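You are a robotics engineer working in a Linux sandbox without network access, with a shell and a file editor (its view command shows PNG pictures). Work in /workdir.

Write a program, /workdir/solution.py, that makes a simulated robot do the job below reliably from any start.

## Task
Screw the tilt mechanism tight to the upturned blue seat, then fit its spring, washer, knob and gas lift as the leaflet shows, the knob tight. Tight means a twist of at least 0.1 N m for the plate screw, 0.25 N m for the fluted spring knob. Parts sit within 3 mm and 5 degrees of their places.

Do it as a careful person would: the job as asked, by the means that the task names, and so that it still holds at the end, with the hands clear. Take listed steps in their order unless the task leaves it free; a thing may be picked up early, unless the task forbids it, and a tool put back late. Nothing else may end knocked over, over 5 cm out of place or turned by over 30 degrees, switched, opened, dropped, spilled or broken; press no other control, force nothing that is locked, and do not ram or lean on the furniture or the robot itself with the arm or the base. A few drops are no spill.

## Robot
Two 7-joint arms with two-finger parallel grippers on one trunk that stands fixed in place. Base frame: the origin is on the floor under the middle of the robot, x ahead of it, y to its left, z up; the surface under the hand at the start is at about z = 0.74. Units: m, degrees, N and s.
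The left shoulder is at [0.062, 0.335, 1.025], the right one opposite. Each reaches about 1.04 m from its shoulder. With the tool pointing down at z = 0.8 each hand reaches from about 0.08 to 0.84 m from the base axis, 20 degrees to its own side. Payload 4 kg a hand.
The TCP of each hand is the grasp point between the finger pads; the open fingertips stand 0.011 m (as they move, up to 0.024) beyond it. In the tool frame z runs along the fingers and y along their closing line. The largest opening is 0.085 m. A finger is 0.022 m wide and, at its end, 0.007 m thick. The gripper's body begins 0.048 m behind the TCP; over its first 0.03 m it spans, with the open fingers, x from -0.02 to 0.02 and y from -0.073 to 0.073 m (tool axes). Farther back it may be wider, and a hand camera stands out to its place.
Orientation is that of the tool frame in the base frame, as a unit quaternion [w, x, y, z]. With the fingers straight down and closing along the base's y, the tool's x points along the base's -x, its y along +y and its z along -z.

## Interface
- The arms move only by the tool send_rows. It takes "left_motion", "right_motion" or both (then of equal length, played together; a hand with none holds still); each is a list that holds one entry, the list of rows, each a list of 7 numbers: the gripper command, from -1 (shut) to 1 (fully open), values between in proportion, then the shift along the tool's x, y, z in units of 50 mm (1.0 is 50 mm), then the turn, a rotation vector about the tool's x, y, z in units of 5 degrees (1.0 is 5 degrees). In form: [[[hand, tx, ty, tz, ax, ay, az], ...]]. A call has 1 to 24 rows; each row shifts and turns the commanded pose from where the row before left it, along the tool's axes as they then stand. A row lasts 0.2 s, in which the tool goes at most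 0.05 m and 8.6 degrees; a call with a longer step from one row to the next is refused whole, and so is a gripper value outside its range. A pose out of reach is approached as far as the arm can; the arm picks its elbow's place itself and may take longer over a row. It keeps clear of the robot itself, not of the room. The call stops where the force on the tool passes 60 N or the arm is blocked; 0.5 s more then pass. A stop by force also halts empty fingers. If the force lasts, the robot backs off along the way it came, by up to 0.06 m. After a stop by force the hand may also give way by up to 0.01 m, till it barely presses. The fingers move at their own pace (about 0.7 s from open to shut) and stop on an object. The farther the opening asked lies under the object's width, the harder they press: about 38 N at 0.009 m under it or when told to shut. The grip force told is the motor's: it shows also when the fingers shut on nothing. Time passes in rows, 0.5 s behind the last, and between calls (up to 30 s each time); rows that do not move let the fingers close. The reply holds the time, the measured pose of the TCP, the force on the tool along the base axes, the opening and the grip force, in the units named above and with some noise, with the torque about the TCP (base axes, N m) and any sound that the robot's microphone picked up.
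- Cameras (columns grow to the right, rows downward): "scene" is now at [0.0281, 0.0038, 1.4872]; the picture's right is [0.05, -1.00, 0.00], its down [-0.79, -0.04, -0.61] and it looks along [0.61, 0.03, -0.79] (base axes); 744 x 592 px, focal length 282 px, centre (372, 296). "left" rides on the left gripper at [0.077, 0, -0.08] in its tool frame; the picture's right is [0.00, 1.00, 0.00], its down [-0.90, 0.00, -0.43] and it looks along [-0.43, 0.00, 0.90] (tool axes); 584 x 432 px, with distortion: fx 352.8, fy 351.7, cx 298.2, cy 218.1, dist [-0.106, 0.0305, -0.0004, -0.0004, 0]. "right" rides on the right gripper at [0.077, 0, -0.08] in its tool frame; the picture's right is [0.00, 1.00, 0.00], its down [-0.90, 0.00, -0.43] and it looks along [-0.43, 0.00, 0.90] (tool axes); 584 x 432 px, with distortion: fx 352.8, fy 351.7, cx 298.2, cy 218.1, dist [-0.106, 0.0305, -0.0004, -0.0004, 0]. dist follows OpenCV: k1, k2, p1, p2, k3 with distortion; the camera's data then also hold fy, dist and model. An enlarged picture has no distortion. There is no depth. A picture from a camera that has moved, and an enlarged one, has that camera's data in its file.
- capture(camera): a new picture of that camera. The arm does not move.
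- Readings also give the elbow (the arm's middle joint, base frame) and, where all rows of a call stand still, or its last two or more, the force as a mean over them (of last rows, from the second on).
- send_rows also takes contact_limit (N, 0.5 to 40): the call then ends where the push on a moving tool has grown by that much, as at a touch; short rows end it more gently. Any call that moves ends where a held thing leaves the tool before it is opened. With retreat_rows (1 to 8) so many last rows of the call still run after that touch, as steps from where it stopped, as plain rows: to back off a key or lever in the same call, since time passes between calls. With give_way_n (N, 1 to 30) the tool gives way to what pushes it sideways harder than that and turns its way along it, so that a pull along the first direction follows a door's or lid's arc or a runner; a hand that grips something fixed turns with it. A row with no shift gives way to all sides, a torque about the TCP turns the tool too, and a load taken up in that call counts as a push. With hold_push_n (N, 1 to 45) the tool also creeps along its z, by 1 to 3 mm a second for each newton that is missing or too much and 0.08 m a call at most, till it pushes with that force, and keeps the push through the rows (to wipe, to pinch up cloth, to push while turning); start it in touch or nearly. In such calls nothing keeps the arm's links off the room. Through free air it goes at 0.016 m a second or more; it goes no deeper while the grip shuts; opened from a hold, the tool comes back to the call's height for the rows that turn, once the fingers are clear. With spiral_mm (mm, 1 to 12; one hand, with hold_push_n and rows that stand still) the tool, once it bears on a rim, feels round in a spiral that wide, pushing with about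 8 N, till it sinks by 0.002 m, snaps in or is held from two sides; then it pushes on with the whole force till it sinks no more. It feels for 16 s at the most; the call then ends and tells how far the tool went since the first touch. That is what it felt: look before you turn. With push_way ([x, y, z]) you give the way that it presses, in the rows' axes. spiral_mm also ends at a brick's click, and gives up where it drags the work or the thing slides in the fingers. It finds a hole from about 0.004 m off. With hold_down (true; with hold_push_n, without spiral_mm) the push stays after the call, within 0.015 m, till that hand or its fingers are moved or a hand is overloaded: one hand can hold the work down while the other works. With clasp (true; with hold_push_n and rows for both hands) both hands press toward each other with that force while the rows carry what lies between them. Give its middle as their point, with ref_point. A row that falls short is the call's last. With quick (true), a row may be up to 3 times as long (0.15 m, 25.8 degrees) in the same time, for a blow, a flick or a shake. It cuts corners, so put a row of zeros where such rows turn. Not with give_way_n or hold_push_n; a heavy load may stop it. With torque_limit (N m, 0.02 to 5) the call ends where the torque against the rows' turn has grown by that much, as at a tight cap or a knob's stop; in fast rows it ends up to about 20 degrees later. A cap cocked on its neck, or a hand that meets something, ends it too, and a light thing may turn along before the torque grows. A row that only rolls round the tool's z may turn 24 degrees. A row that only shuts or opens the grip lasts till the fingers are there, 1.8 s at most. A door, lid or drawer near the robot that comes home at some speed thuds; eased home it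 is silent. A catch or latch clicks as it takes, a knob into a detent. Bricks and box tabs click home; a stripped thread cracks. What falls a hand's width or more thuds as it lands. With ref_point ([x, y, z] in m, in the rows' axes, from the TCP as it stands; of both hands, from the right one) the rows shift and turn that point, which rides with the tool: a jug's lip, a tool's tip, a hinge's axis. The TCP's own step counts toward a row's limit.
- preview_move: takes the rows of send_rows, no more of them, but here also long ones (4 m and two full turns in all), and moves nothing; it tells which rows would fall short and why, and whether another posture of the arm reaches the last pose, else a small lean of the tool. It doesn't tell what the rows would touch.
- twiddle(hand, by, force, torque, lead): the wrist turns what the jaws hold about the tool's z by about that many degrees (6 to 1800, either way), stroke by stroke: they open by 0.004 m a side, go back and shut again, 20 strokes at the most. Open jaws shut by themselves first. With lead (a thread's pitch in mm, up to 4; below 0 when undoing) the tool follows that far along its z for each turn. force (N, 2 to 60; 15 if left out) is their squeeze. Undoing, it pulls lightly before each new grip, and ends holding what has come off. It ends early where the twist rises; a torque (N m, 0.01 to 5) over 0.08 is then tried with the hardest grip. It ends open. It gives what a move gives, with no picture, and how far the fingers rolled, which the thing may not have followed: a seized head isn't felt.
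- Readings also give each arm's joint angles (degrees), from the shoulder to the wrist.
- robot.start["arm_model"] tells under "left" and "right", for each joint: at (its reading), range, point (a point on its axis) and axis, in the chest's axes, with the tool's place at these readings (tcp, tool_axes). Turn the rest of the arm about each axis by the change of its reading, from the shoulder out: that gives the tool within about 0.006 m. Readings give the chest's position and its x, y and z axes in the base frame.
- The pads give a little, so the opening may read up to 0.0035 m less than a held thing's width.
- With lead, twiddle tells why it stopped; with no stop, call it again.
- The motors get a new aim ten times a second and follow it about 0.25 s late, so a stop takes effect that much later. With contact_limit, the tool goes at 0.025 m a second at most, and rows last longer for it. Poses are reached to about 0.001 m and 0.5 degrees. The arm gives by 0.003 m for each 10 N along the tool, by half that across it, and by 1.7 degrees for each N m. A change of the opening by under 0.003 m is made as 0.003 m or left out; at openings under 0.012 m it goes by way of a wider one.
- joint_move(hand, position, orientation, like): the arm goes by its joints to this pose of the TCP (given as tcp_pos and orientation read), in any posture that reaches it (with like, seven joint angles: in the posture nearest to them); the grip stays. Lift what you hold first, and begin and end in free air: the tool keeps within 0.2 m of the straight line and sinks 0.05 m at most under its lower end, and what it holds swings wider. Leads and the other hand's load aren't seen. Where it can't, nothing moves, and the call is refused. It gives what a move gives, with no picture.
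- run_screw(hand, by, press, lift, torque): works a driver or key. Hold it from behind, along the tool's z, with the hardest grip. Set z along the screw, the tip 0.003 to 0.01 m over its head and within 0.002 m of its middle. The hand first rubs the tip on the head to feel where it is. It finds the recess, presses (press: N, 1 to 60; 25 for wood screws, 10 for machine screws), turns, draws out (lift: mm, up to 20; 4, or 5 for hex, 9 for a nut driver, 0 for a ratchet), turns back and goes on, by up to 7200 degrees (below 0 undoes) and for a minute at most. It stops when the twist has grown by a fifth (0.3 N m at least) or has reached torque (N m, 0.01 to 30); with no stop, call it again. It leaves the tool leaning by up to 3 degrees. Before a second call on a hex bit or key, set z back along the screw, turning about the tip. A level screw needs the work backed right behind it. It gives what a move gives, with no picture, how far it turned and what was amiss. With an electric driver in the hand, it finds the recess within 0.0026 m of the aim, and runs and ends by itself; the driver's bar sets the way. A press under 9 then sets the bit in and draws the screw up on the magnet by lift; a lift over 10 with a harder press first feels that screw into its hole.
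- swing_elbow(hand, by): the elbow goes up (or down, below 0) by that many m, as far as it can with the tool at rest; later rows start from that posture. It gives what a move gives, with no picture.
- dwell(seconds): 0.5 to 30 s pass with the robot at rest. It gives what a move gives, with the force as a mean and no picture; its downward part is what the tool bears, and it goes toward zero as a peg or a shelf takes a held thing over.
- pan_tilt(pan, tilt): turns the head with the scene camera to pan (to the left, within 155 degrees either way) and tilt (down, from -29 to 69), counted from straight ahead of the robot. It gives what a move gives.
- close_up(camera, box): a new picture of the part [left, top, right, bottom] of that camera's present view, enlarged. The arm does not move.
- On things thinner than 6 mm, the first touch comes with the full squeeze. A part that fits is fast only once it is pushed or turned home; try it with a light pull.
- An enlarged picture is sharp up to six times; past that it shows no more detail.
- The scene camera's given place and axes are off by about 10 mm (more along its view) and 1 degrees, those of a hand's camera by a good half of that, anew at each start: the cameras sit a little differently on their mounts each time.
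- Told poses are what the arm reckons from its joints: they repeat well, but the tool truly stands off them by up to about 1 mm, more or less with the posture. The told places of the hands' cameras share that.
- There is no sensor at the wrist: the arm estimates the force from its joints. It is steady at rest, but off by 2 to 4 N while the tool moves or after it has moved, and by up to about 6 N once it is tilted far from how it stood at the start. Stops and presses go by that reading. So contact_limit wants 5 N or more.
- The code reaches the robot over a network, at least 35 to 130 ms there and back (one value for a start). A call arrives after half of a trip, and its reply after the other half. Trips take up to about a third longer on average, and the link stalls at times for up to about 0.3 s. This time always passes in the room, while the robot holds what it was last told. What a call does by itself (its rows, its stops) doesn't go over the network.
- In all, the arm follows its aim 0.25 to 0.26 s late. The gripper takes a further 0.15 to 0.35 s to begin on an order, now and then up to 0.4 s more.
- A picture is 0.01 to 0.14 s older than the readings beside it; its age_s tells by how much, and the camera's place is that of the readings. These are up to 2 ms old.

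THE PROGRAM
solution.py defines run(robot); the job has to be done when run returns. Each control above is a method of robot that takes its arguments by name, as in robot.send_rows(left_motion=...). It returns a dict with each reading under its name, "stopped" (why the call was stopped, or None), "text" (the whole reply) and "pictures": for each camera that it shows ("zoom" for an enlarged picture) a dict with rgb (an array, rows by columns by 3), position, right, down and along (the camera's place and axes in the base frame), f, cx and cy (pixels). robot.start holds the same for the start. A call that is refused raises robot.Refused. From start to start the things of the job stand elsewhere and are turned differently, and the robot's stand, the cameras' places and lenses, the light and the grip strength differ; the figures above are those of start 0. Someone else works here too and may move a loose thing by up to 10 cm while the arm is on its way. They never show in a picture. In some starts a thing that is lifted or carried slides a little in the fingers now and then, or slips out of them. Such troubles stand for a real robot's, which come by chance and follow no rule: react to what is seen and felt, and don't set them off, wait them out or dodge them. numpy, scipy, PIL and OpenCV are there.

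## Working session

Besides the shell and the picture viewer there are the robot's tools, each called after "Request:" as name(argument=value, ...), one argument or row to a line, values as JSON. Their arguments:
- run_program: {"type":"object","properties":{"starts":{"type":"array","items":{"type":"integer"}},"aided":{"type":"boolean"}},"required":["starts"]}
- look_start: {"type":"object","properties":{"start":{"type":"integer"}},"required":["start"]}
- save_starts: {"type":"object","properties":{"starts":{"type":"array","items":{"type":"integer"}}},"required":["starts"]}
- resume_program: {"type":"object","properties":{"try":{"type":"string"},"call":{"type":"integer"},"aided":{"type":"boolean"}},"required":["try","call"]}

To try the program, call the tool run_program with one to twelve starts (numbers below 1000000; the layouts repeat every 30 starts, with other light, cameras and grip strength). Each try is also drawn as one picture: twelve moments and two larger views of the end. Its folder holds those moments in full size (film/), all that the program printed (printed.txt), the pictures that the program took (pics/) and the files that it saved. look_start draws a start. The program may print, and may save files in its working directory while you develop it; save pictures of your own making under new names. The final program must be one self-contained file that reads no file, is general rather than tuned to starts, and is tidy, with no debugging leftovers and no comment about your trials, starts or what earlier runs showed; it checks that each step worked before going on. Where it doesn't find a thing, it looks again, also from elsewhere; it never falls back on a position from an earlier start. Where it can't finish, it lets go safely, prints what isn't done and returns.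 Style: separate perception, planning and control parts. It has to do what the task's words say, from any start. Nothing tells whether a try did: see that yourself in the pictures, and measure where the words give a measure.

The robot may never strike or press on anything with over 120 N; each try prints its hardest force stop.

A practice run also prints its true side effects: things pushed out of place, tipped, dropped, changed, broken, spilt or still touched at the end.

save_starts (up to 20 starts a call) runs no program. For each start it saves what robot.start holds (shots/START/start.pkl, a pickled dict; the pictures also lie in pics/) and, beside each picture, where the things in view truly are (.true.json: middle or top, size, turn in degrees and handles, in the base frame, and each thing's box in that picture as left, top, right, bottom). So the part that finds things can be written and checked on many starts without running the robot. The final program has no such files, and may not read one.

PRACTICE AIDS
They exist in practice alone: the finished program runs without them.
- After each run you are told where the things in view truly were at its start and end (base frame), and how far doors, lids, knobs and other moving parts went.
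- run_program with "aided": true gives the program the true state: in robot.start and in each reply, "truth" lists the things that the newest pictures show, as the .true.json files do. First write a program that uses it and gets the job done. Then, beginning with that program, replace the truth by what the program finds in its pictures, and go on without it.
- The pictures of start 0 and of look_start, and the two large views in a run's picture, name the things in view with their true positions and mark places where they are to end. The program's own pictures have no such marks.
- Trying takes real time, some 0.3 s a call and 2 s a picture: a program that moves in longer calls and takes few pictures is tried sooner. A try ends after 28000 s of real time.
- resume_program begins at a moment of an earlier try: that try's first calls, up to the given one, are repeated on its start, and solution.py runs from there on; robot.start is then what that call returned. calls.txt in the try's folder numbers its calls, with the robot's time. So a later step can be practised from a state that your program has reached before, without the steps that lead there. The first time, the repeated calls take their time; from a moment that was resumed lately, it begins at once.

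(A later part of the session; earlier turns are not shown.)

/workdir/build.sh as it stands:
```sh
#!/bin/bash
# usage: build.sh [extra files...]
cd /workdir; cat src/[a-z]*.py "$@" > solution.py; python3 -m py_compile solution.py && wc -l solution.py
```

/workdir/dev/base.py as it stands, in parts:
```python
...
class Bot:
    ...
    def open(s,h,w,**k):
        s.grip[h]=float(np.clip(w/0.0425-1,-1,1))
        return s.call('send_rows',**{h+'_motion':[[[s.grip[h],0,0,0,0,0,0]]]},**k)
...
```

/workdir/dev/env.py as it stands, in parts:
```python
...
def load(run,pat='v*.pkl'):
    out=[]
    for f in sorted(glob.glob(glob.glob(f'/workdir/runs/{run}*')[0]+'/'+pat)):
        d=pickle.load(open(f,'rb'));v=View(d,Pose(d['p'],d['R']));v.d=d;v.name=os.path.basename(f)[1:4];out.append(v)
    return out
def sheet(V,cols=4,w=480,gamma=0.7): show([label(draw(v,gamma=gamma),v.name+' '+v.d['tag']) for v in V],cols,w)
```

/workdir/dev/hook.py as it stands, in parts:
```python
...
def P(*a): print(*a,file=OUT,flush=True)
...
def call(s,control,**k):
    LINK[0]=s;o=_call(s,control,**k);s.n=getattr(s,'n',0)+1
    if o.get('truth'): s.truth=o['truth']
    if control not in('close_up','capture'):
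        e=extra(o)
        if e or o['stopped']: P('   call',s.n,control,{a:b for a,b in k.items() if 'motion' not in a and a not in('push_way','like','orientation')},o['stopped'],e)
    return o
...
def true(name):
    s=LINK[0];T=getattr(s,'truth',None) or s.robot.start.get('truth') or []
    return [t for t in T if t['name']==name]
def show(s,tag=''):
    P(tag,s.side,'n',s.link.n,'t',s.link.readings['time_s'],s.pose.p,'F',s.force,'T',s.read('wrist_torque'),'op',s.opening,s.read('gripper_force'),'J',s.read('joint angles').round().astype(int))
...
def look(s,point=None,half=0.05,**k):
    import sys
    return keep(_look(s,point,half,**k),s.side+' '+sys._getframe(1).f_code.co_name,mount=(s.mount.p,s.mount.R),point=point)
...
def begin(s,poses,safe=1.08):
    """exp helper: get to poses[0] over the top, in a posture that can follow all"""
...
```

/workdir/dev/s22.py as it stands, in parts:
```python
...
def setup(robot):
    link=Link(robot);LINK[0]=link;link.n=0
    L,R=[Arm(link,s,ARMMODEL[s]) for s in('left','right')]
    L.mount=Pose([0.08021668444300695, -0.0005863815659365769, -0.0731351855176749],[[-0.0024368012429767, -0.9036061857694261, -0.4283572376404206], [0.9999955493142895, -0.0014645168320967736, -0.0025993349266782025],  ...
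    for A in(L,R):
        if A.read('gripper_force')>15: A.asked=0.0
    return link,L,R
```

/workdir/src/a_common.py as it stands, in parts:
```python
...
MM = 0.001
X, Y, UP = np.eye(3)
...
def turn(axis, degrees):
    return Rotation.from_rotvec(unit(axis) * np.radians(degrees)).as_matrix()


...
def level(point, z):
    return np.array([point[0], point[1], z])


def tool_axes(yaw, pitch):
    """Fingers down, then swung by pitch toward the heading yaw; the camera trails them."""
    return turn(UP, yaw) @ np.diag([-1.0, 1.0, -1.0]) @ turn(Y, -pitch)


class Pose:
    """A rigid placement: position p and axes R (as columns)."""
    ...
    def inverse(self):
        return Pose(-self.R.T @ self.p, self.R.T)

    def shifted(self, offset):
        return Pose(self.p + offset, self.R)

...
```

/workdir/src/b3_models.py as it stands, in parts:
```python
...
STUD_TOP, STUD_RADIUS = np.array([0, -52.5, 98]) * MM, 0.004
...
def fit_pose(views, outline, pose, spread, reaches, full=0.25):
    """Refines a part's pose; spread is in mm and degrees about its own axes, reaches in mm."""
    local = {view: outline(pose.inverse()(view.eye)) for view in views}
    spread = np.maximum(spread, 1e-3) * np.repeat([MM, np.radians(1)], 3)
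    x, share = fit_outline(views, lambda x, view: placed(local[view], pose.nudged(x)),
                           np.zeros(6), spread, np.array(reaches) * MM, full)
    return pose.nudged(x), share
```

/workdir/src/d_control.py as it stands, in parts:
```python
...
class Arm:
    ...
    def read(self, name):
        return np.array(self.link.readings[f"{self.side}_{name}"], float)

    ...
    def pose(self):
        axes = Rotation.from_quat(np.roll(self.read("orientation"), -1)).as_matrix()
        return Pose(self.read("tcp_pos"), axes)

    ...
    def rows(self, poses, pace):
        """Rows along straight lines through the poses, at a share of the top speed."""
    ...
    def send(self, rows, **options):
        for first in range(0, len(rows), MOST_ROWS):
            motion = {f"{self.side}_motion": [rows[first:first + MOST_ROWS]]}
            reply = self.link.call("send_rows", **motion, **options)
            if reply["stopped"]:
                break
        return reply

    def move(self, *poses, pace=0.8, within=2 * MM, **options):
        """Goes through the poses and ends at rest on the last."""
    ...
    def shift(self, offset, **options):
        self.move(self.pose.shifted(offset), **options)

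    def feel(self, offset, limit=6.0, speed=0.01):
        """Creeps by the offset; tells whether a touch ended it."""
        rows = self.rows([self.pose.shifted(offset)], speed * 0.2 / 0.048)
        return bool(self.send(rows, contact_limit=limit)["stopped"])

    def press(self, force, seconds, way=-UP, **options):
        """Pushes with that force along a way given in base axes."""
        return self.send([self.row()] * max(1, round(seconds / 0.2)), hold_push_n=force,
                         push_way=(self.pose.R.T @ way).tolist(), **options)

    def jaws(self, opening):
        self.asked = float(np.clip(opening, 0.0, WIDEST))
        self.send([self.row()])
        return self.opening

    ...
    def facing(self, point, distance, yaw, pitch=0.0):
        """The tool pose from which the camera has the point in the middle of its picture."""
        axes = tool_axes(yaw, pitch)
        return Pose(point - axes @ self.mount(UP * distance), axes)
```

Request:
resume_program(
  try="013_start22",
  call=61,
  aided=true,
)

```text
start 22: the program ran to its end; ended at 113 s after 35 calls; force stops 0; side effects: none; picture: runs/015_start22/film.png
truly, at the start (base frame, m): blue task seat middle [0.648, 0.034, 0.767], turned -90.0 degrees; small tilt mechanism middle [0.608, 0.367, 0.798], turned -90.0 degrees; tilt spring middle [0.568, -0.231, 0.77], turned -90.0 degrees; spring washer middle [0.568, -0.351, 0.762], turned -90.0 degrees; short gas lift middle [0.753, 0.314, 0.871], turned -90.0 degrees; plate screw middle [0.503, -0.225, 0.761], turned -90.0 degrees; plate screw middle [0.542, -0.3, 0.753], turned 132.0 degrees; plate screw middle [0.647, -0.405, 0.744], turned 25.0 degrees; plate screw middle [0.503, -0.357, 0.761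], turned -90.0 degrees; fluted spring knob middle [0.633, -0.291, 0.771], turned -90.0 degrees; electric cross screwdriver middle [0.756, -0.248, 0.899], turned -90.0 degrees; knob board middle [0.578, -0.291, 0.753], turned -90.0 degrees; cross screwdriver middle [0.757, -0.334, 0.841], turned -90.0 degrees; way bar (green end pushed in: it drives in; red: o middle [0.752, -0.248, 0.848], slid to 0.005 (shut -0.005, open 0.005); electric cross screwdriver shaft middle [0.757, -0.248, 0.795], turned to -0.1 degrees (shut 0.0, open 360.0); tool block middle [0.757, -0.291, 0.775], turned -90.0 degrees
truly, at the end (base frame, m): blue task seat middle [0.648, 0.034, 0.767], turned -90.0 degrees; small tilt mechanism middle [0.688, 0.034, 0.844], turned -90.0 degrees; tilt spring middle [0.568, -0.231, 0.77], turned -90.0 degrees; spring washer middle [0.568, -0.351, 0.762], turned -90.0 degrees; short gas lift middle [0.753, 0.314, 0.871], turned -90.0 degrees; plate screw middle [0.576, -0.055, 0.795], turned -90.0 degrees; plate screw middle [0.542, -0.3, 0.753], turned 132.0 degrees; plate screw middle [0.647, -0.405, 0.744], turned 25.0 degrees; plate screw middle [0.503, -0.357, 0.761], turned -90.0 degrees; fluted spring knob middle [0.633, -0.291, 0.771], turned -90.0 degrees; way bar (green end pushed in: it drives in; red: o middle [0.752, -0.248, 0.848], slid to 0.005 (shut -0.005, open 0.005); knob board middle [0.578, -0.291, 0.753], turned -90.0 degrees; electric cross screwdriver middle [0.756, -0.248, 0.899], turned -90.0 degrees; electric cross screwdriver shaft middle [0.757, -0.248, 0.795], turned to -0.1 degrees (shut 0.0, open 360.0); tool block middle [0.757, -0.291, 0.775], turned -90.0 degrees; cross screwdriver middle [0.757, -0.334, 0.841],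 turned -90.0 degrees
truly, parts that move: way bar (green end pushed in: it drives in; red: o slides from -5 (shut) to 5 (open) mm: 5 at the start, 5 to 5 on the way, 5 at the end; electric cross screwdriver shaft turns from 0 (shut) to 360 (open) degrees: -0.1 at the start, -0.1 to -0.1 on the way, -0.1 at the end
```

```bash
cd /workdir; cat runs/015_start22/out.txt | cut -c1-220; tail -2 runs/015_start22/calls.txt | cut -c1-200;  python3 - <<'EOF'
exec(open('/workdir/dev/env.py').read())
V=load('015_start22');sheet(V,4,480)
EOF
```

```text
jm [6.8298] 7.532626649907589 [  -3.   33.  -72.   87. -120.  -74.  104.]
find [ 0.5762 -0.0552  0.7951] 0.8125
find [ 0.5029 -0.2251  0.7724] 0.765625
at right n 16 t 91.7 [ 0.4985 -0.2254  0.7938] F [-0.1  0.4 -0.8] T [ 0.06 -0.18  0.02] op 0.0216 0.1 J [-15  48 -50 133 -64 -47  54]
grip right n 18 t 93.2 [ 0.4983 -0.2251  0.7937] F [ 0.3  0.  -0.7] T [ 0.13 -0.06  0.08] op 0.0105 38.6 J [-15  48 -50 133 -64 -47  54]
[{'name': 'plate screw', 'centre': [0.503, -0.224, 0.831], 'size': [0.011, 0.011, 0.024], 'yaw': -90.0, 'tilt': 1, 'foot_top_z': [0.819, 0.844]}, {'name': 'plate screw', 'centre': [0.542, -0.3, 0.753], 'size': [0.011, 0.
hover right n 26 t 101.6 [ 0.5718 -0.0548  0.8452] F [-0.7  0.2  0.6] T [ 0.07 -0.02  0.15] op 0.0105 38.8 J [  7  49 -50 103 -94 -52  77]
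   call 28 send_rows {'contact_limit': 6} stopped in row 22 (right hand): the force on the tool changed by as much as was asked; the commanded pose now lies on the row's line, as far along as the tool got ["stopped in ro
True
in right n 28 t 106.7 [ 0.5712 -0.0552  0.8279] F [-1.3 -0.7  0.2] T [ 0.2  -0.22  0.12] op 0.0105 38.8 J [  8  51 -48 104 -92 -51  74]
depth [ 0.0004 -0.      0.0125]
[{'name': 'plate screw', 'centre': [0.576, -0.055, 0.795], 'size': [0.011, 0.011, 0.024], 'yaw': -90.0, 'tilt': 0, 'foot_top_z': [0.783, 0.807]}, {'name': 'plate screw', 'centre': [0.542, -0.3, 0.753], 'size': [0.011, 0.
[{'name': 'plate screw', 'centre': [0.576, -0.055, 0.795], 'size': [0.011, 0.011, 0.024], 'yaw': -90.0, 'tilt': 0, 'foot_top_z': [0.783, 0.807]}, {'name': 'plate screw', 'centre': [0.542, -0.3, 0.753], 'size': [0.011, 0.
[{'name': 'plate screw', 'centre': [0.576, -0.055, 0.795], 'size': [0.011, 0.011, 0.024], 'yaw': -90.0, 'tilt': 0, 'foot_top_z': [0.783, 0.807]}, {'name': 'plate screw', 'centre': [0.542, -0.3, 0.753], 'size': [0.011, 0.
95 112.8 s dwell
96 112.9 s close_up
```

View /workdir/pics/s.png

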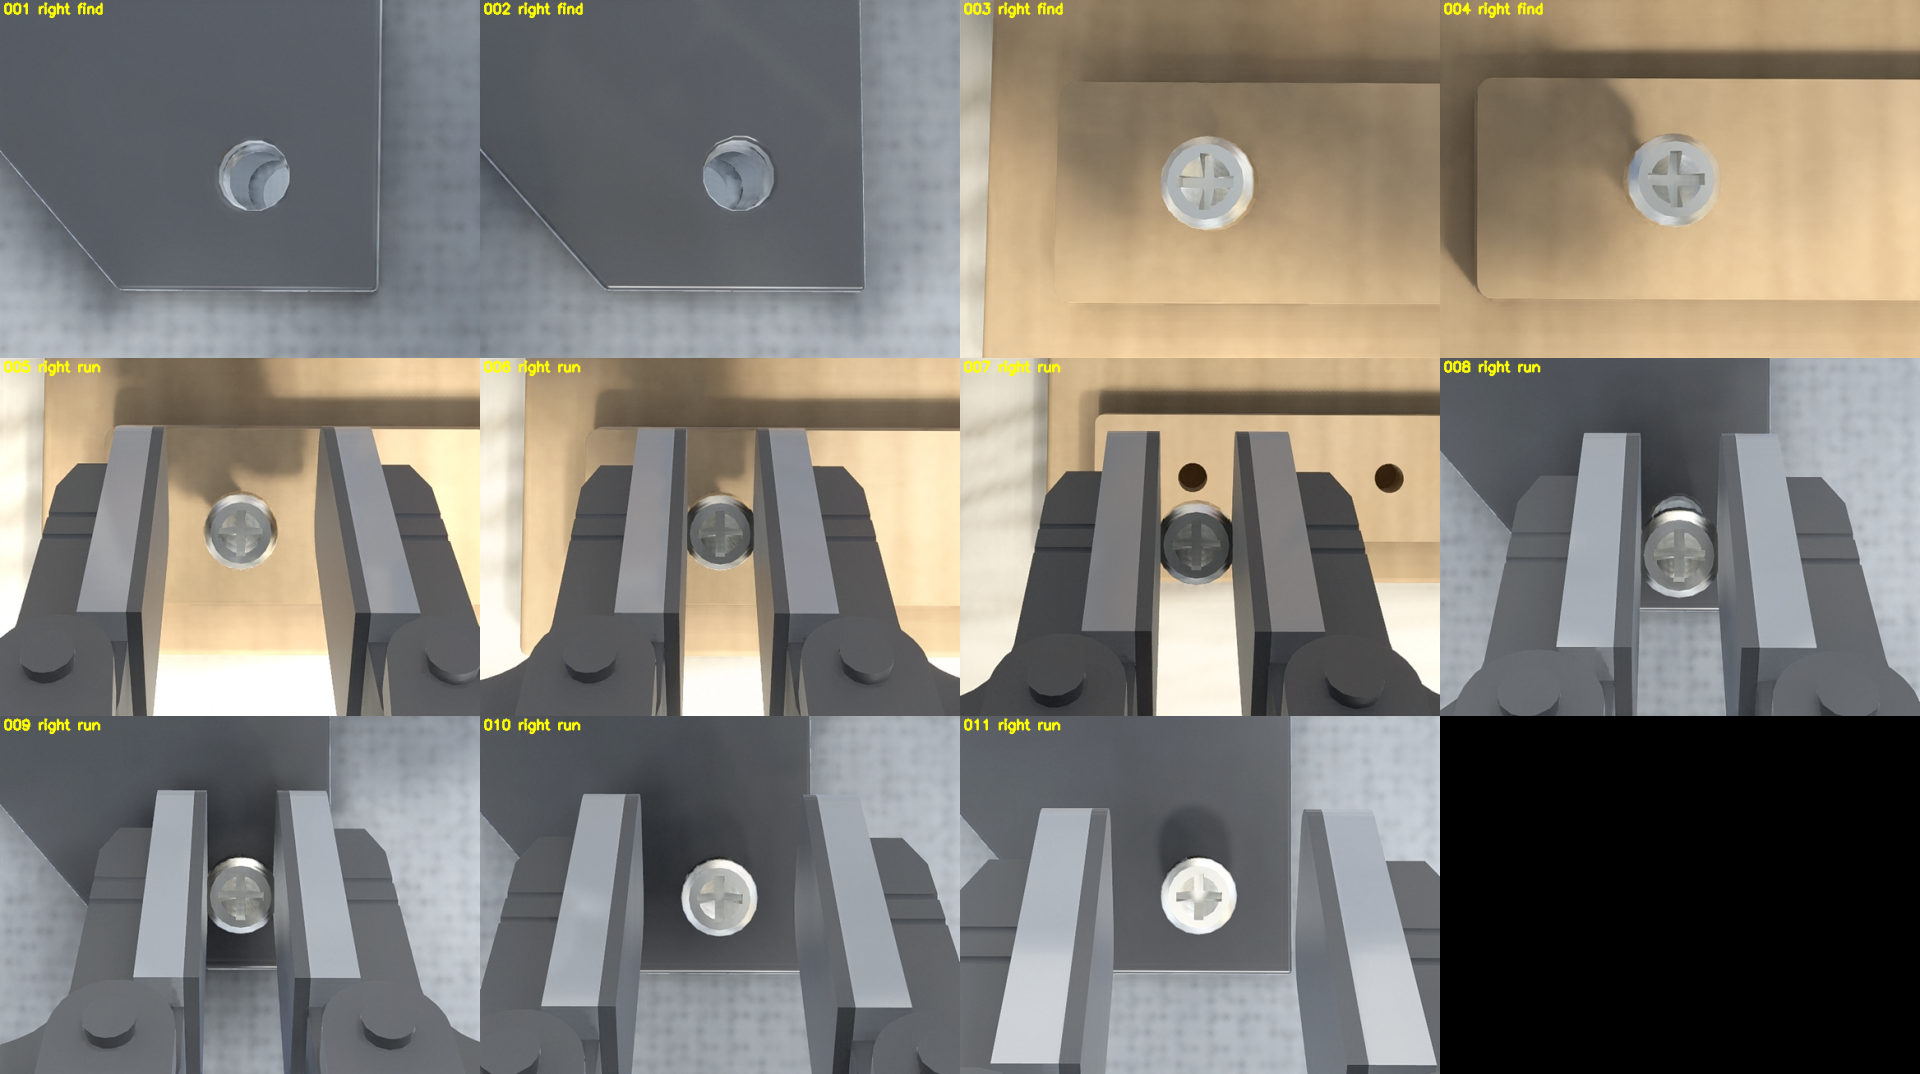

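```bash
cd /workdir; cat > dev/e5.py <<'EOF'
def run(robot):
    link,L,R=setup(robot)
    tip=np.array([0.7565,-0.248,0.746]);head=np.array([0.5762,-0.0552,0.807])
    A=tool_axes(0,45);G=Pose(level(tip,0.878)-0.006*A[:,2],A)
    T=G.inverse()@Pose(tip)
    D=lambda p,yaw:Pose(p,turn(UP,yaw))@T.inverse()
    R.jaws(0.07)
    R.begin([G.shifted([-0.12,0.02,0.04]),G,G.shifted(0.09*UP),D(head+0.05*UP,20),D(head,20)],1.03)
    R.look(level(tip,0.86),0.1);R.move(G.shifted([-0.12,-0.05,0.04]));R.look(level(tip,0.86),0.1)
    R.move(G.shifted([-0.07,0,0.0]));R.look()
    R.move(G,pace=0.4,within=0.4*MM);R.look();R.jaws(0);R.show('grip');R.look()
    R.shift(0.08*UP,pace=0.3);R.show('up');R.look();R.look(R.pose(T.p),0.02);P(true('electric cross screwdriver'))
    L.begin([L.facing(head+0.02*UP,0.3,-80,35)],1.05)
    R.move(D(head+0.05*UP+[0.05,-0.1,0],10),D(head+0.03*UP,20),pace=0.5);L.look(head+0.12*UP,0.14);L.look(head+0.03*UP,0.03)
    R.move(D(head+0.004*UP,20),pace=0.3,within=0.3*MM);R.show('hover');R.look(head,0.02);L.look(head,0.02)
    P(R.feel(-0.012*UP,5,0.004));R.show('touch');P(R.pose(T.p)-head);R.look(head,0.02);L.look(head,0.02)
    for i in range(7):
        o=R.press(10,2);R.show('press');R.look(head,0.02);L.look(head,0.02)
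        P(R.pose(T.p)-head,[(t['centre'],t['yaw']) for t in true('plate screw')[:1]],[t['now'] for t in true('electric cross screwdriver shaft')])
EOF
./build.sh dev/hook.py dev/s22.py dev/e5.py
```

```text
718 solution.py
```

Request:
resume_program(
  try="015_start22",
  call=96,
  aided=true,
)

```text
start 22: the program ran to its end; ended at 173 s after 53 calls; force stops 0; side effects: seat drivers power is still touched; picture: runs/016_start22/film.png
truly, at the start (base frame, m): blue task seat middle [0.648, 0.034, 0.767], turned -90.0 degrees; small tilt mechanism middle [0.608, 0.367, 0.798], turned -90.0 degrees; tilt spring middle [0.568, -0.231, 0.77], turned -90.0 degrees; spring washer middle [0.568, -0.351, 0.762], turned -90.0 degrees; short gas lift middle [0.753, 0.314, 0.871], turned -90.0 degrees; plate screw middle [0.503, -0.225, 0.761], turned -90.0 degrees; plate screw middle [0.542, -0.3, 0.753], turned 132.0 degrees; plate screw middle [0.647, -0.405, 0.744], turned 25.0 degrees; plate screw middle [0.503, -0.357, 0.761], turned -90.0 degrees; fluted spring knob middle [0.633, -0.291, 0.771], turned -90.0 degrees; electric cross screwdriver middle [0.756, -0.248, 0.899], turned -90.0 degrees; knob board middle [0.578, -0.291, 0.753], turned -90.0 degrees; cross screwdriver middle [0.757, -0.334, 0.841], turned -90.0 degrees; way bar (green end pushed in: it drives in; red: o middle [0.752, -0.248, 0.848], slid to 0.005 (shut -0.005, open 0.005); electric cross screwdriver shaft middle [0.757, -0.248, 0.795], turned to -0.1 degrees (shut 0.0, open 360.0); tool block middle [0.757, -0.291, 0.775], turned -90.0 degrees
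truly, at the end (base frame, m): blue task seat middle [0.648, 0.034, 0.767], turned -90.0 degrees; small tilt mechanism middle [0.688, 0.034, 0.844], turned -90.0 degrees; tilt spring middle [0.568, -0.231, 0.77], turned -90.0 degrees; spring washer middle [0.568, -0.351, 0.762], turned -90.0 degrees; short gas lift middle [0.753, 0.314, 0.871], turned -90.0 degrees; plate screw middle [0.576, -0.055, 0.79], turned -171.0 degrees; plate screw middle [0.542, -0.3, 0.753], turned 132.0 degrees; plate screw middle [0.647, -0.405, 0.744], turned 25.0 degrees; plate screw middle [0.503, -0.357, 0.761], turned -90.0 degrees; fluted spring knob middle [0.633, -0.291, 0.771], turned -90.0 degrees; electric cross screwdriver middle [0.579, -0.052, 0.952], turned -69.0 degrees; way bar (green end pushed in: it drives in; red: o middle [0.573, -0.055, 0.902], slid to 0.005 (shut -0.005, open 0.005); electric cross screwdriver shaft middle [0.577, -0.054, 0.848], turned to -1907.7 degrees (shut 0.0, open 360.0); knob board middle [0.578, -0.291, 0.753], turned -90.0 degrees; tool block middle [0.757, -0.291, 0.775], turned -90.0 degrees; cross screwdriver middle [0.757, -0.334, 0.841], turned -90.0 degrees
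truly, parts that move: way bar (green end pushed in: it drives in; red: o slides from -5 (shut) to 5 (open) mm: 5 at the start, 5 to 5 on the way, 5 at the end; electric cross screwdriver shaft turns from 0 (shut) to 360 (open) degrees: -0.1 at the start, -1907.7 to -0.1 on the way, -1907.7 at the end
```

```bash
cd /workdir; cat runs/016_start22/out.txt | cut -c1-330;   python3 - <<'EOF'
exec(open('/workdir/dev/env.py').read())
V=load('016_start22');sheet([V[i] for i in (0,1,2,4,5,6,7,8,9,10,11,12,13,14,19,20)],4,480)
EOF
```

```text
jm [-90.] 27.417283581332082 [ -27.   26.  -59.  109. -100.  -37.  -81.]
grip right n 14 t 136.0 [ 0.7527 -0.2479  0.8821] F [-0.3  0.5 -0.3] T [ 0.21 -0.15  0.05] op 0.0453 37.5 J [-14  49 -40  97 -73 -31 -98]
up right n 16 t 138.1 [ 0.7524 -0.2484  0.9624] F [-0.1  0.5 -4.2] T [ 0.05 -0.19 -0.04] op 0.0447 36.8 J [-17  42 -44  93 -94 -32 -77]
[{'name': 'electric cross screwdriver', 'centre': [0.758, -0.247, 0.979], 'size': [0.042, 0.042, 0.134], 'yaw': -90.0, 'tilt': 0, 'foot_top_z': [0.912, 1.046]}]
hover right n 27 t 149.7 [ 0.5723 -0.057   0.9467] F [-0.8  0.2 -3.5] T [ 0.31 -0.11 -0.05] op 0.0447 36.2 J [  -3   34  -51  116  -74  -35 -104]
   call 30 send_rows {'contact_limit': 5} stopped in row 11 (right hand): the force on the tool changed by as much as was asked; the commanded pose now lies on the row's line, as far along as the tool got ["stopped in row 11 (right hand): the force on the tool changed by as much as was asked; the commanded pose now lies on the r
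True
touch right n 30 t 152.6 [ 0.5716 -0.0566  0.943 ] F [-0.3  0.8 -3. ] T [ 0.09  0.01 -0.07] op 0.0444 34.9 J [  -3   34  -51  117  -74  -35 -105]
[-0.0013 -0.0005 -0.0003]
press right n 33 t 155.8 [ 0.5715 -0.0562  0.9393] F [-2.3 -0.5  4.7] T [ 0.23  0.   -0.02] op 0.0429 36.8 J [  -3   35  -51  117  -71  -35 -107]
[-0.0006  0.0005 -0.0039] [([0.576, -0.055, 0.794], 165.0)] [-482.2]
press right n 36 t 158.6 [ 0.5714 -0.056   0.9374] F [-2.5 -0.4  5.7] T [ 0.22  0.02 -0.02] op 0.0423 36.1 J [  -3   35  -51  117  -71  -36 -108]
[-0.0003  0.0007 -0.0058] [([0.576, -0.055, 0.792], 112.0)] [-1256.1]
   call 39 send_rows {'hold_push_n': 10} None ['heard: click']
press right n 39 t 161.3 [ 0.5719 -0.0567  0.9356] F [-1.9 -1.1  5.4] T [ 0.44 -0.14  0.19] op 0.042 35.2 J [  -4   35  -51  118  -69  -35 -108]
[ 0.0002  0.0005 -0.0076] [([0.576, -0.055, 0.79], -170.0)] [-1907.7]
press right n 42 t 164.1 [ 0.5716 -0.0559  0.9358] F [-2.9  0.2  6. ] T [0.34 0.02 0.13] op 0.042 35.2 J [  -3   35  -51  117  -70  -36 -108]
[ 0.0002  0.0004 -0.0074] [([0.576, -0.055, 0.79], -171.0)] [-1907.7]
press right n 45 t 166.9 [ 0.5719 -0.0559  0.9358] F [-2.7  0.9  6.1] T [ 0.35 -0.01  0.05] op 0.042 34.6 J [  -3   35  -51  117  -70  -36 -108]
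[ 0.0005  0.0003 -0.0074] [([0.576, -0.055, 0.79], -171.0)] [-1907.7]
press right n 48 t 169.6 [ 0.5715 -0.0559  0.9358] F [-2.1  0.9  7.5] T [ 0.27 -0.15  0.01] op 0.042 34.8 J [  -3   35  -51  118  -70  -36 -108]
[ 0.0006  0.0003 -0.0074] [([0.576, -0.055, 0.79], -171.0)] [-1907.7]
press right n 51 t 172.4 [ 0.572  -0.0557  0.9358] F [-1.8  0.   6.2] T [0.27 0.02 0.09] op 0.042 34.6 J [  -3   35  -51  117  -70  -36 -108]
[ 0.0006  0.0004 -0.0074] [([0.576, -0.055, 0.79], -171.0)] [-1907.7]
```

View /workdir/pics/s.png

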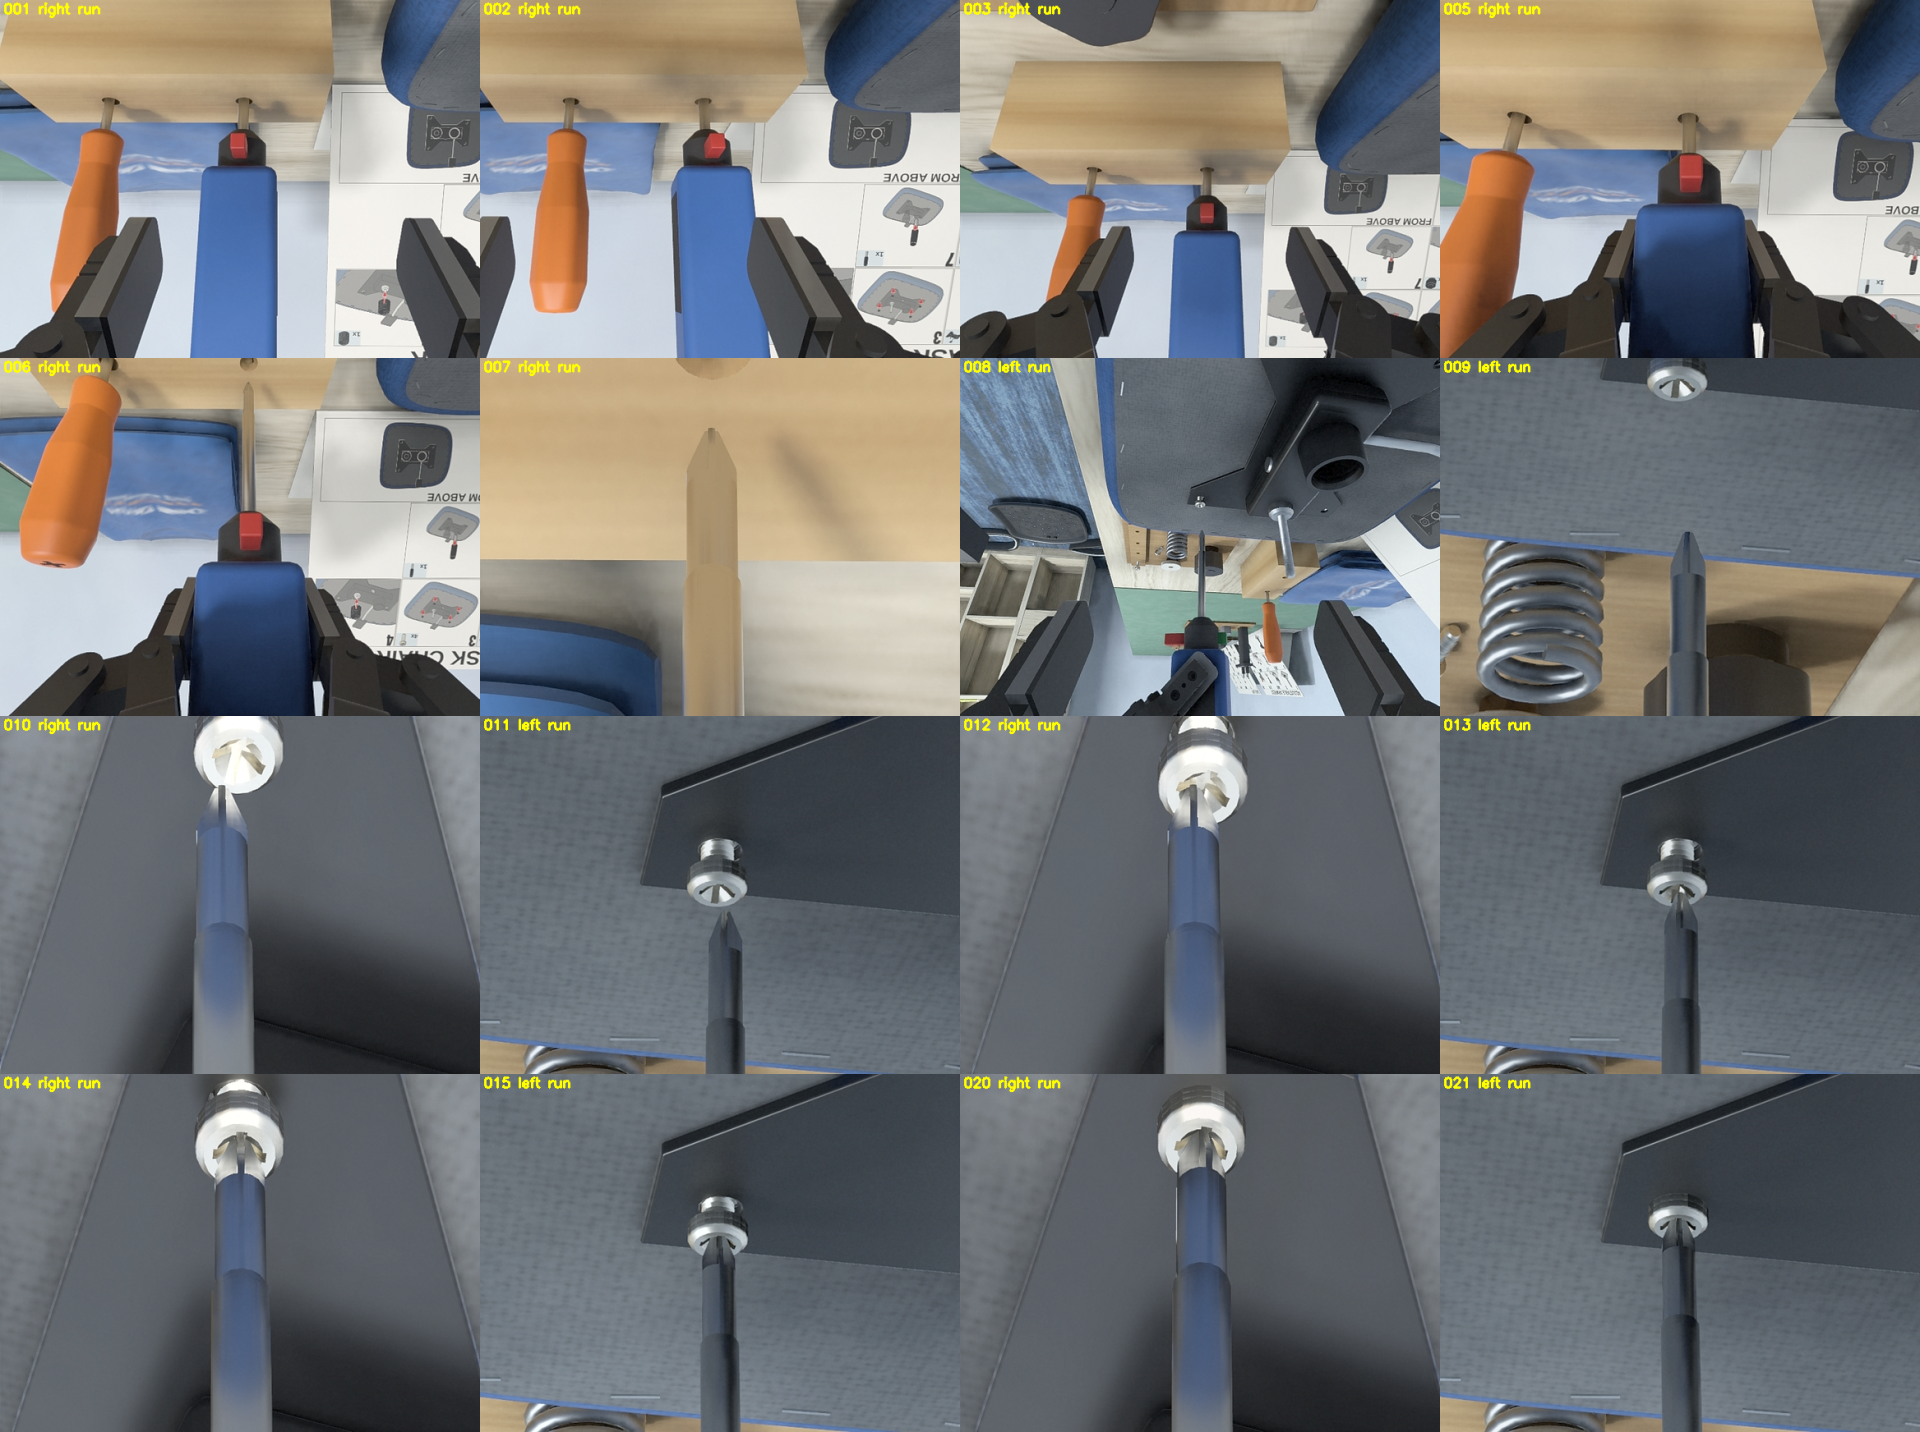

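```bash
cd /workdir; cat > dev/e6.py <<'EOF'
def run(robot):
    link,L,R=setup(robot)
    tip=np.array([0.7565,-0.248,0.746]);A=tool_axes(0,45);G=Pose(level(tip,0.878)-0.006*A[:,2],A)
    L.begin([Pose([0.5,0.42,1.05],tool_axes(-90,0))],1.05)
    R.send(R.rows([R.pose.shifted(0.03*UP)],0.3));R.look(R.pose(G.inverse()(tip)),0.02);P(true('plate screw')[0])
    R.move(G.shifted([-0.05,0.03,0.11]),G.shifted(0.075*UP),pace=0.5);R.move(G.shifted(0.068*UP),within=0.3*MM);R.look(level(tip,0.81),0.02)
    P(R.feel(-0.075*UP,6,0.02));R.show('back');R.jaws(0.07);R.shift([-0.08,0,0.03]);R.look();P(true('electric cross screwdriver'))
    stud=np.array([0.648,0.034,0.795])+STUD_TOP;V=[]
    A=tool_axes(30,0)
    R.begin([R.facing(stud,0.16,30,0),Pose(stud,A)],1.0);a=R.pose
    for s in(1,-1):
        R.move(a.shifted(a.R[:,1]*0.025*s));V.append(R.look(stud-0.02*UP,0.04))
    T,q=fit_pose(V,stud_outline,Pose(stud-STUD_TOP),[3,3,2,0,0,0],[3,2,1,.6,.4]);stud=T(STUD_TOP);P('stud',stud,q)
    for name,c,top,below,w,target in(('tilt spring',[0.568,-0.231],0.791,0.02,0.055,0.795+0.071),('spring washer',[0.568,-0.351],0.766,0.008,0.06,0.795+0.078),('fluted spring knob',[0.633,-0.291],0.794,0.025,0.08,0.795+0.098+0.045)):
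        c=level(c,top);R.jaws(w);G=Pose(c+(0.021-below)*UP,A)
        R.move(Pose(level(R.pose.p,0.97),A));R.move(G.shifted(0.09*UP));R.look(c,0.04);R.move(G,pace=0.4,within=0.4*MM);R.look(c,0.04);R.jaws(0);R.show(name);R.look(c,0.04)
        h=top-true(name)[0]['foot_top_z'][0]
        D=G.shifted(stud+(h+0.004)*UP-c);R.move(Pose(level(G.p,D.p[2]+0.01),A),pace=0.5);R.move(D.shifted(0.01*UP),pace=0.6);R.move(D,pace=0.3,within=0.3*MM);R.look(stud+h/2*UP,0.04);P(true(name))
        P(R.feel(-0.08*UP,6,0.02));R.show('down');P('went',D.p-R.pose.p-0.004*UP);R.look(R.pose.p,0.04);P(true(name))
        if 'knob' not in name: R.jaws(w);R.shift(0.07*UP);R.look(stud,0.05);P(true(name))
    for i in range(3):
        o=link.call('twiddle',hand='right',by=720,force=15,torque=0.4,lead=1.25);R.show('tw');R.look(R.pose.p,0.04);P(true(name))
EOF
./build.sh dev/hook.py dev/s22.py dev/e6.py
```

```text
721 solution.py
```

Request:
resume_program(
  try="016_start22",
  call=137,
  aided=true,
)

```text
start 22: the program ran to its end; ended at 449 s after 85 calls; force stops 0; side effects: none; picture: runs/017_start22/film.png
truly, at the start (base frame, m): blue task seat middle [0.648, 0.034, 0.767], turned -90.0 degrees; small tilt mechanism middle [0.608, 0.367, 0.798], turned -90.0 degrees; tilt spring middle [0.568, -0.231, 0.77], turned -90.0 degrees; spring washer middle [0.568, -0.351, 0.762], turned -90.0 degrees; short gas lift middle [0.753, 0.314, 0.871], turned -90.0 degrees; plate screw middle [0.503, -0.225, 0.761], turned -90.0 degrees; plate screw middle [0.542, -0.3, 0.753], turned 132.0 degrees; plate screw middle [0.647, -0.405, 0.744], turned 25.0 degrees; plate screw middle [0.503, -0.357, 0.761], turned -90.0 degrees; fluted spring knob middle [0.633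, -0.291, 0.771], turned -90.0 degrees; electric cross screwdriver middle [0.756, -0.248, 0.899], turned -90.0 degrees; knob board middle [0.578, -0.291, 0.753], turned -90.0 degrees; cross screwdriver middle [0.757, -0.334, 0.841], turned -90.0 degrees; way bar (green end pushed in: it drives in; red: o middle [0.752, -0.248, 0.848], slid to 0.005 (shut -0.005, open 0.005); electric cross screwdriver shaft middle [0.757, -0.248, 0.795], turned to -0.1 degrees (shut 0.0, open 360.0); tool block middle [0.757, -0.291, 0.775], turned -90.0 degrees
truly, at the end (base frame, m): blue task seat middle [0.647, 0.034, 0.767], turned -90.0 degrees; small tilt mechanism middle [0.688, 0.033, 0.844], turned -90.0 degrees; tilt spring middle [0.648, -0.019, 0.844], turned -91.0 degrees; spring washer middle [0.647, -0.019, 0.868], turned -89.0 degrees; short gas lift middle [0.753, 0.314, 0.871], turned -90.0 degrees; plate screw middle [0.575, -0.054, 0.79], turned -172.0 degrees; fluted spring knob middle [0.647, -0.02, 0.894], turned -90.0 degrees; electric cross screwdriver middle [0.759, -0.246, 0.899], turned -90.0 degrees; seat leaflet middle [0.953, 0.035, 0.873], turned -90.0 degrees; tool block middle [0.757, -0.291, 0.775], turned -90.0 degrees; knob board middle [0.578, -0.291, 0.753], turned -90.0 degrees; cross screwdriver middle [0.757, -0.334, 0.841], turned -90.0 degrees; mechanism board middle [0.638, 0.369, 0.764], turned -90.0 degrees
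truly, parts that move: way bar (green end pushed in: it drives in; red: o slides from -5 (shut) to 5 (open) mm: 5 at the start, 5 to 5 on the way, 5 at the end; electric cross screwdriver shaft turns from 0 (shut) to 360 (open) degrees: -0.1 at the start, -1939.6 to -0.1 on the way, -1939.6 at the end
```

```bash
cd /workdir; cat runs/017_start22/out.txt | sed 's/stopped in row [0-9]* (right hand): the force on the tool changed by as much as was asked[^"]*/TOUCH/g' | cut -c1-400; grep -n twiddle runs/017_start22/calls.txt | cut -c1-100;  python3 - <<'EOF'
exec(open('/workdir/dev/env.py').read())
V=load('017_start22');sheet([V[i] for i in (0,1,5,7,8,9,10,11,13,14,16,17,19,20,21,22)],4,480)
EOF
```

```text
{'name': 'plate screw', 'centre': [0.575, -0.054, 0.79], 'size': [0.011, 0.011, 0.024], 'yaw': -173.0, 'tilt': 0, 'foot_top_z': [0.778, 0.802]}
   call 11 send_rows {'contact_limit': 6} TOUCH"TOUCH"]
True
back right n 11 t 178.5 [ 0.7519 -0.2483  0.883 ] F [-1.3  0.2 -2. ] T [ 0.2  -0.15  0.08] op 0.0423 36.1 J [-14  48 -38  98 -72 -30 -99]
[{'name': 'electric cross screwdriver', 'centre': [0.759, -0.246, 0.899], 'size': [0.042, 0.042, 0.134], 'yaw': -90.0, 'tilt': 2, 'foot_top_z': [0.831, 0.967]}]
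jm [3.6343] 3.9242442545604383 [  27.   62.  -12.   12. -169. -106.    0.]
stud [ 0.6475 -0.02    0.8942] 0.8392857142857143
tilt spring right n 30 t 202.6 [ 0.5674 -0.2312  0.7915] F [0.1 0.8 0.3] T [-0.04 -0.16  0.1 ] op 0.0348 38.9 J [ -11   52  -39   90 -142  -53  -10]
[{'name': 'tilt spring', 'centre': [0.648, -0.019, 0.92], 'size': [0.035, 0.035, 0.042], 'yaw': -90.0, 'tilt': 0, 'foot_top_z': [0.898, 0.941]}]
   call 38 send_rows {'contact_limit': 6} TOUCH"TOUCH"]
True
down right n 38 t 215.2 [ 0.648  -0.0197  0.8657] F [-0.6  0.7  1.6] T [-0.01 -0.11  0.18] op 0.0348 39.1 J [  16   63  -39   45 -145  -80  -12]
went [-0.0005 -0.0003  0.0715]
[{'name': 'tilt spring', 'centre': [0.648, -0.019, 0.844], 'size': [0.035, 0.035, 0.042], 'yaw': -91.0, 'tilt': 0, 'foot_top_z': [0.823, 0.865]}]
[{'name': 'tilt spring', 'centre': [0.648, -0.019, 0.844], 'size': [0.035, 0.035, 0.042], 'yaw': -91.0, 'tilt': 0, 'foot_top_z': [0.823, 0.865]}]
spring washer right n 51 t 228.6 [ 0.568  -0.3512  0.779 ] F [-1.3  0.3  2.9] T [ 0.05 -0.12  0.12] op 0.0384 38.4 J [ -25   52  -39   92 -139  -50    0]
[{'name': 'spring washer', 'centre': [0.647, -0.02, 0.901], 'size': [0.04, 0.04, 0.007], 'yaw': -89.0, 'tilt': 0, 'foot_top_z': [0.897, 0.905]}]
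   call 60 send_rows {'contact_limit': 6} TOUCH"TOUCH"]
True
down right n 60 t 240.8 [ 0.6478 -0.0194  0.8847] F [0.3 0.7 0.2] T [ 0.   -0.05  0.17] op 0.0384 37.9 J [  16   62  -40   42 -145  -84  -12]
went [-0.0003 -0.0006  0.0295]
[{'name': 'spring washer', 'centre': [0.647, -0.019, 0.869], 'size': [0.04, 0.04, 0.007], 'yaw': -89.0, 'tilt': 0, 'foot_top_z': [0.865, 0.872]}]
[{'name': 'spring washer', 'centre': [0.647, -0.019, 0.868], 'size': [0.04, 0.04, 0.007], 'yaw': -89.0, 'tilt': 0, 'foot_top_z': [0.865, 0.872]}]
fluted spring knob right n 71 t 251.9 [ 0.633  -0.2907  0.7899] F [-0.3  1.3  0.9] T [-0.16 -0.21  0.28] op 0.054 38.6 J [ -16   58  -40   76 -141  -60    0]
[{'name': 'fluted spring knob', 'centre': [0.647, -0.02, 0.92], 'size': [0.054, 0.054, 0.045], 'yaw': -90.0, 'tilt': 0, 'foot_top_z': [0.898, 0.943]}]
   call 78 send_rows {'contact_limit': 6} TOUCH"TOUCH"]
True
down right n 78 t 260.8 [ 0.648  -0.0198  0.9204] F [-0.6  1.5 -0.1] T [-0.07 -0.19  0.12] op 0.054 38.7 J [  17   61  -42   37 -144  -89  -11]
went [-0.0005 -0.0002  0.0148]
[{'name': 'fluted spring knob', 'centre': [0.647, -0.02, 0.902], 'size': [0.054, 0.054, 0.045], 'yaw': -90.0, 'tilt': 0, 'foot_top_z': [0.879, 0.924]}]
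   call 80 twiddle {'hand': 'right', 'by': 720, 'force': 15, 'torque': 0.4, 'lead': 1.25} None ['fingers rolled: 720.0', 'strokes: 6']
tw right n 80 t 320.8 [ 0.6472 -0.0205  0.919 ] F [-0.9  1.4  0.8] T [-0.13 -0.14  0.08] op 0.0672 0.1 J [  14   65  -58   38 -131  -92  -15]
[{'name': 'fluted spring knob', 'centre': [0.647, -0.02, 0.899], 'size': [0.054, 0.054, 0.045], 'yaw': -90.0, 'tilt': 0, 'foot_top_z': [0.877, 0.922]}]
   call 82 twiddle {'hand': 'right', 'by': 720, 'force': 15, 'torque': 0.4, 'lead': 1.25} None ['fingers rolled: 720.0', 'strokes: 6']
tw right n 82 t 384.3 [ 0.6477 -0.0202  0.9175] F [-0.2  0.9  0.7] T [ 0.05 -0.18  0.05] op 0.0672 0.1 J [  13   66  -61   38 -128  -93  -16]
[{'name': 'fluted spring knob', 'centre': [0.647, -0.02, 0.897], 'size': [0.054, 0.054, 0.045], 'yaw': -91.0, 'tilt': 0, 'foot_top_z': [0.874, 0.919]}]
   call 84 twiddle {'hand': 'right', 'by': 720, 'force': 15, 'torque': 0.4, 'lead': 1.25} None ['fingers rolled: 720.0', 'strokes: 6']
tw right n 84 t 448.7 [ 0.6474 -0.0202  0.916 ] F [-0.6  1.8 -0.3] T [-0.17 -0.22  0.08] op 0.0681 0.0 J [  13   66  -62   38 -127  -93  -16]
[{'name': 'fluted spring knob', 'centre': [0.647, -0.02, 0.894], 'size': [0.054, 0.054, 0.045], 'yaw': -90.0, 'tilt': 0, 'foot_top_z': [0.872, 0.917]}]
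217:217 320.8 s twiddle
219:219 384.3 s twiddle
221:221 448.7 s twiddle
```

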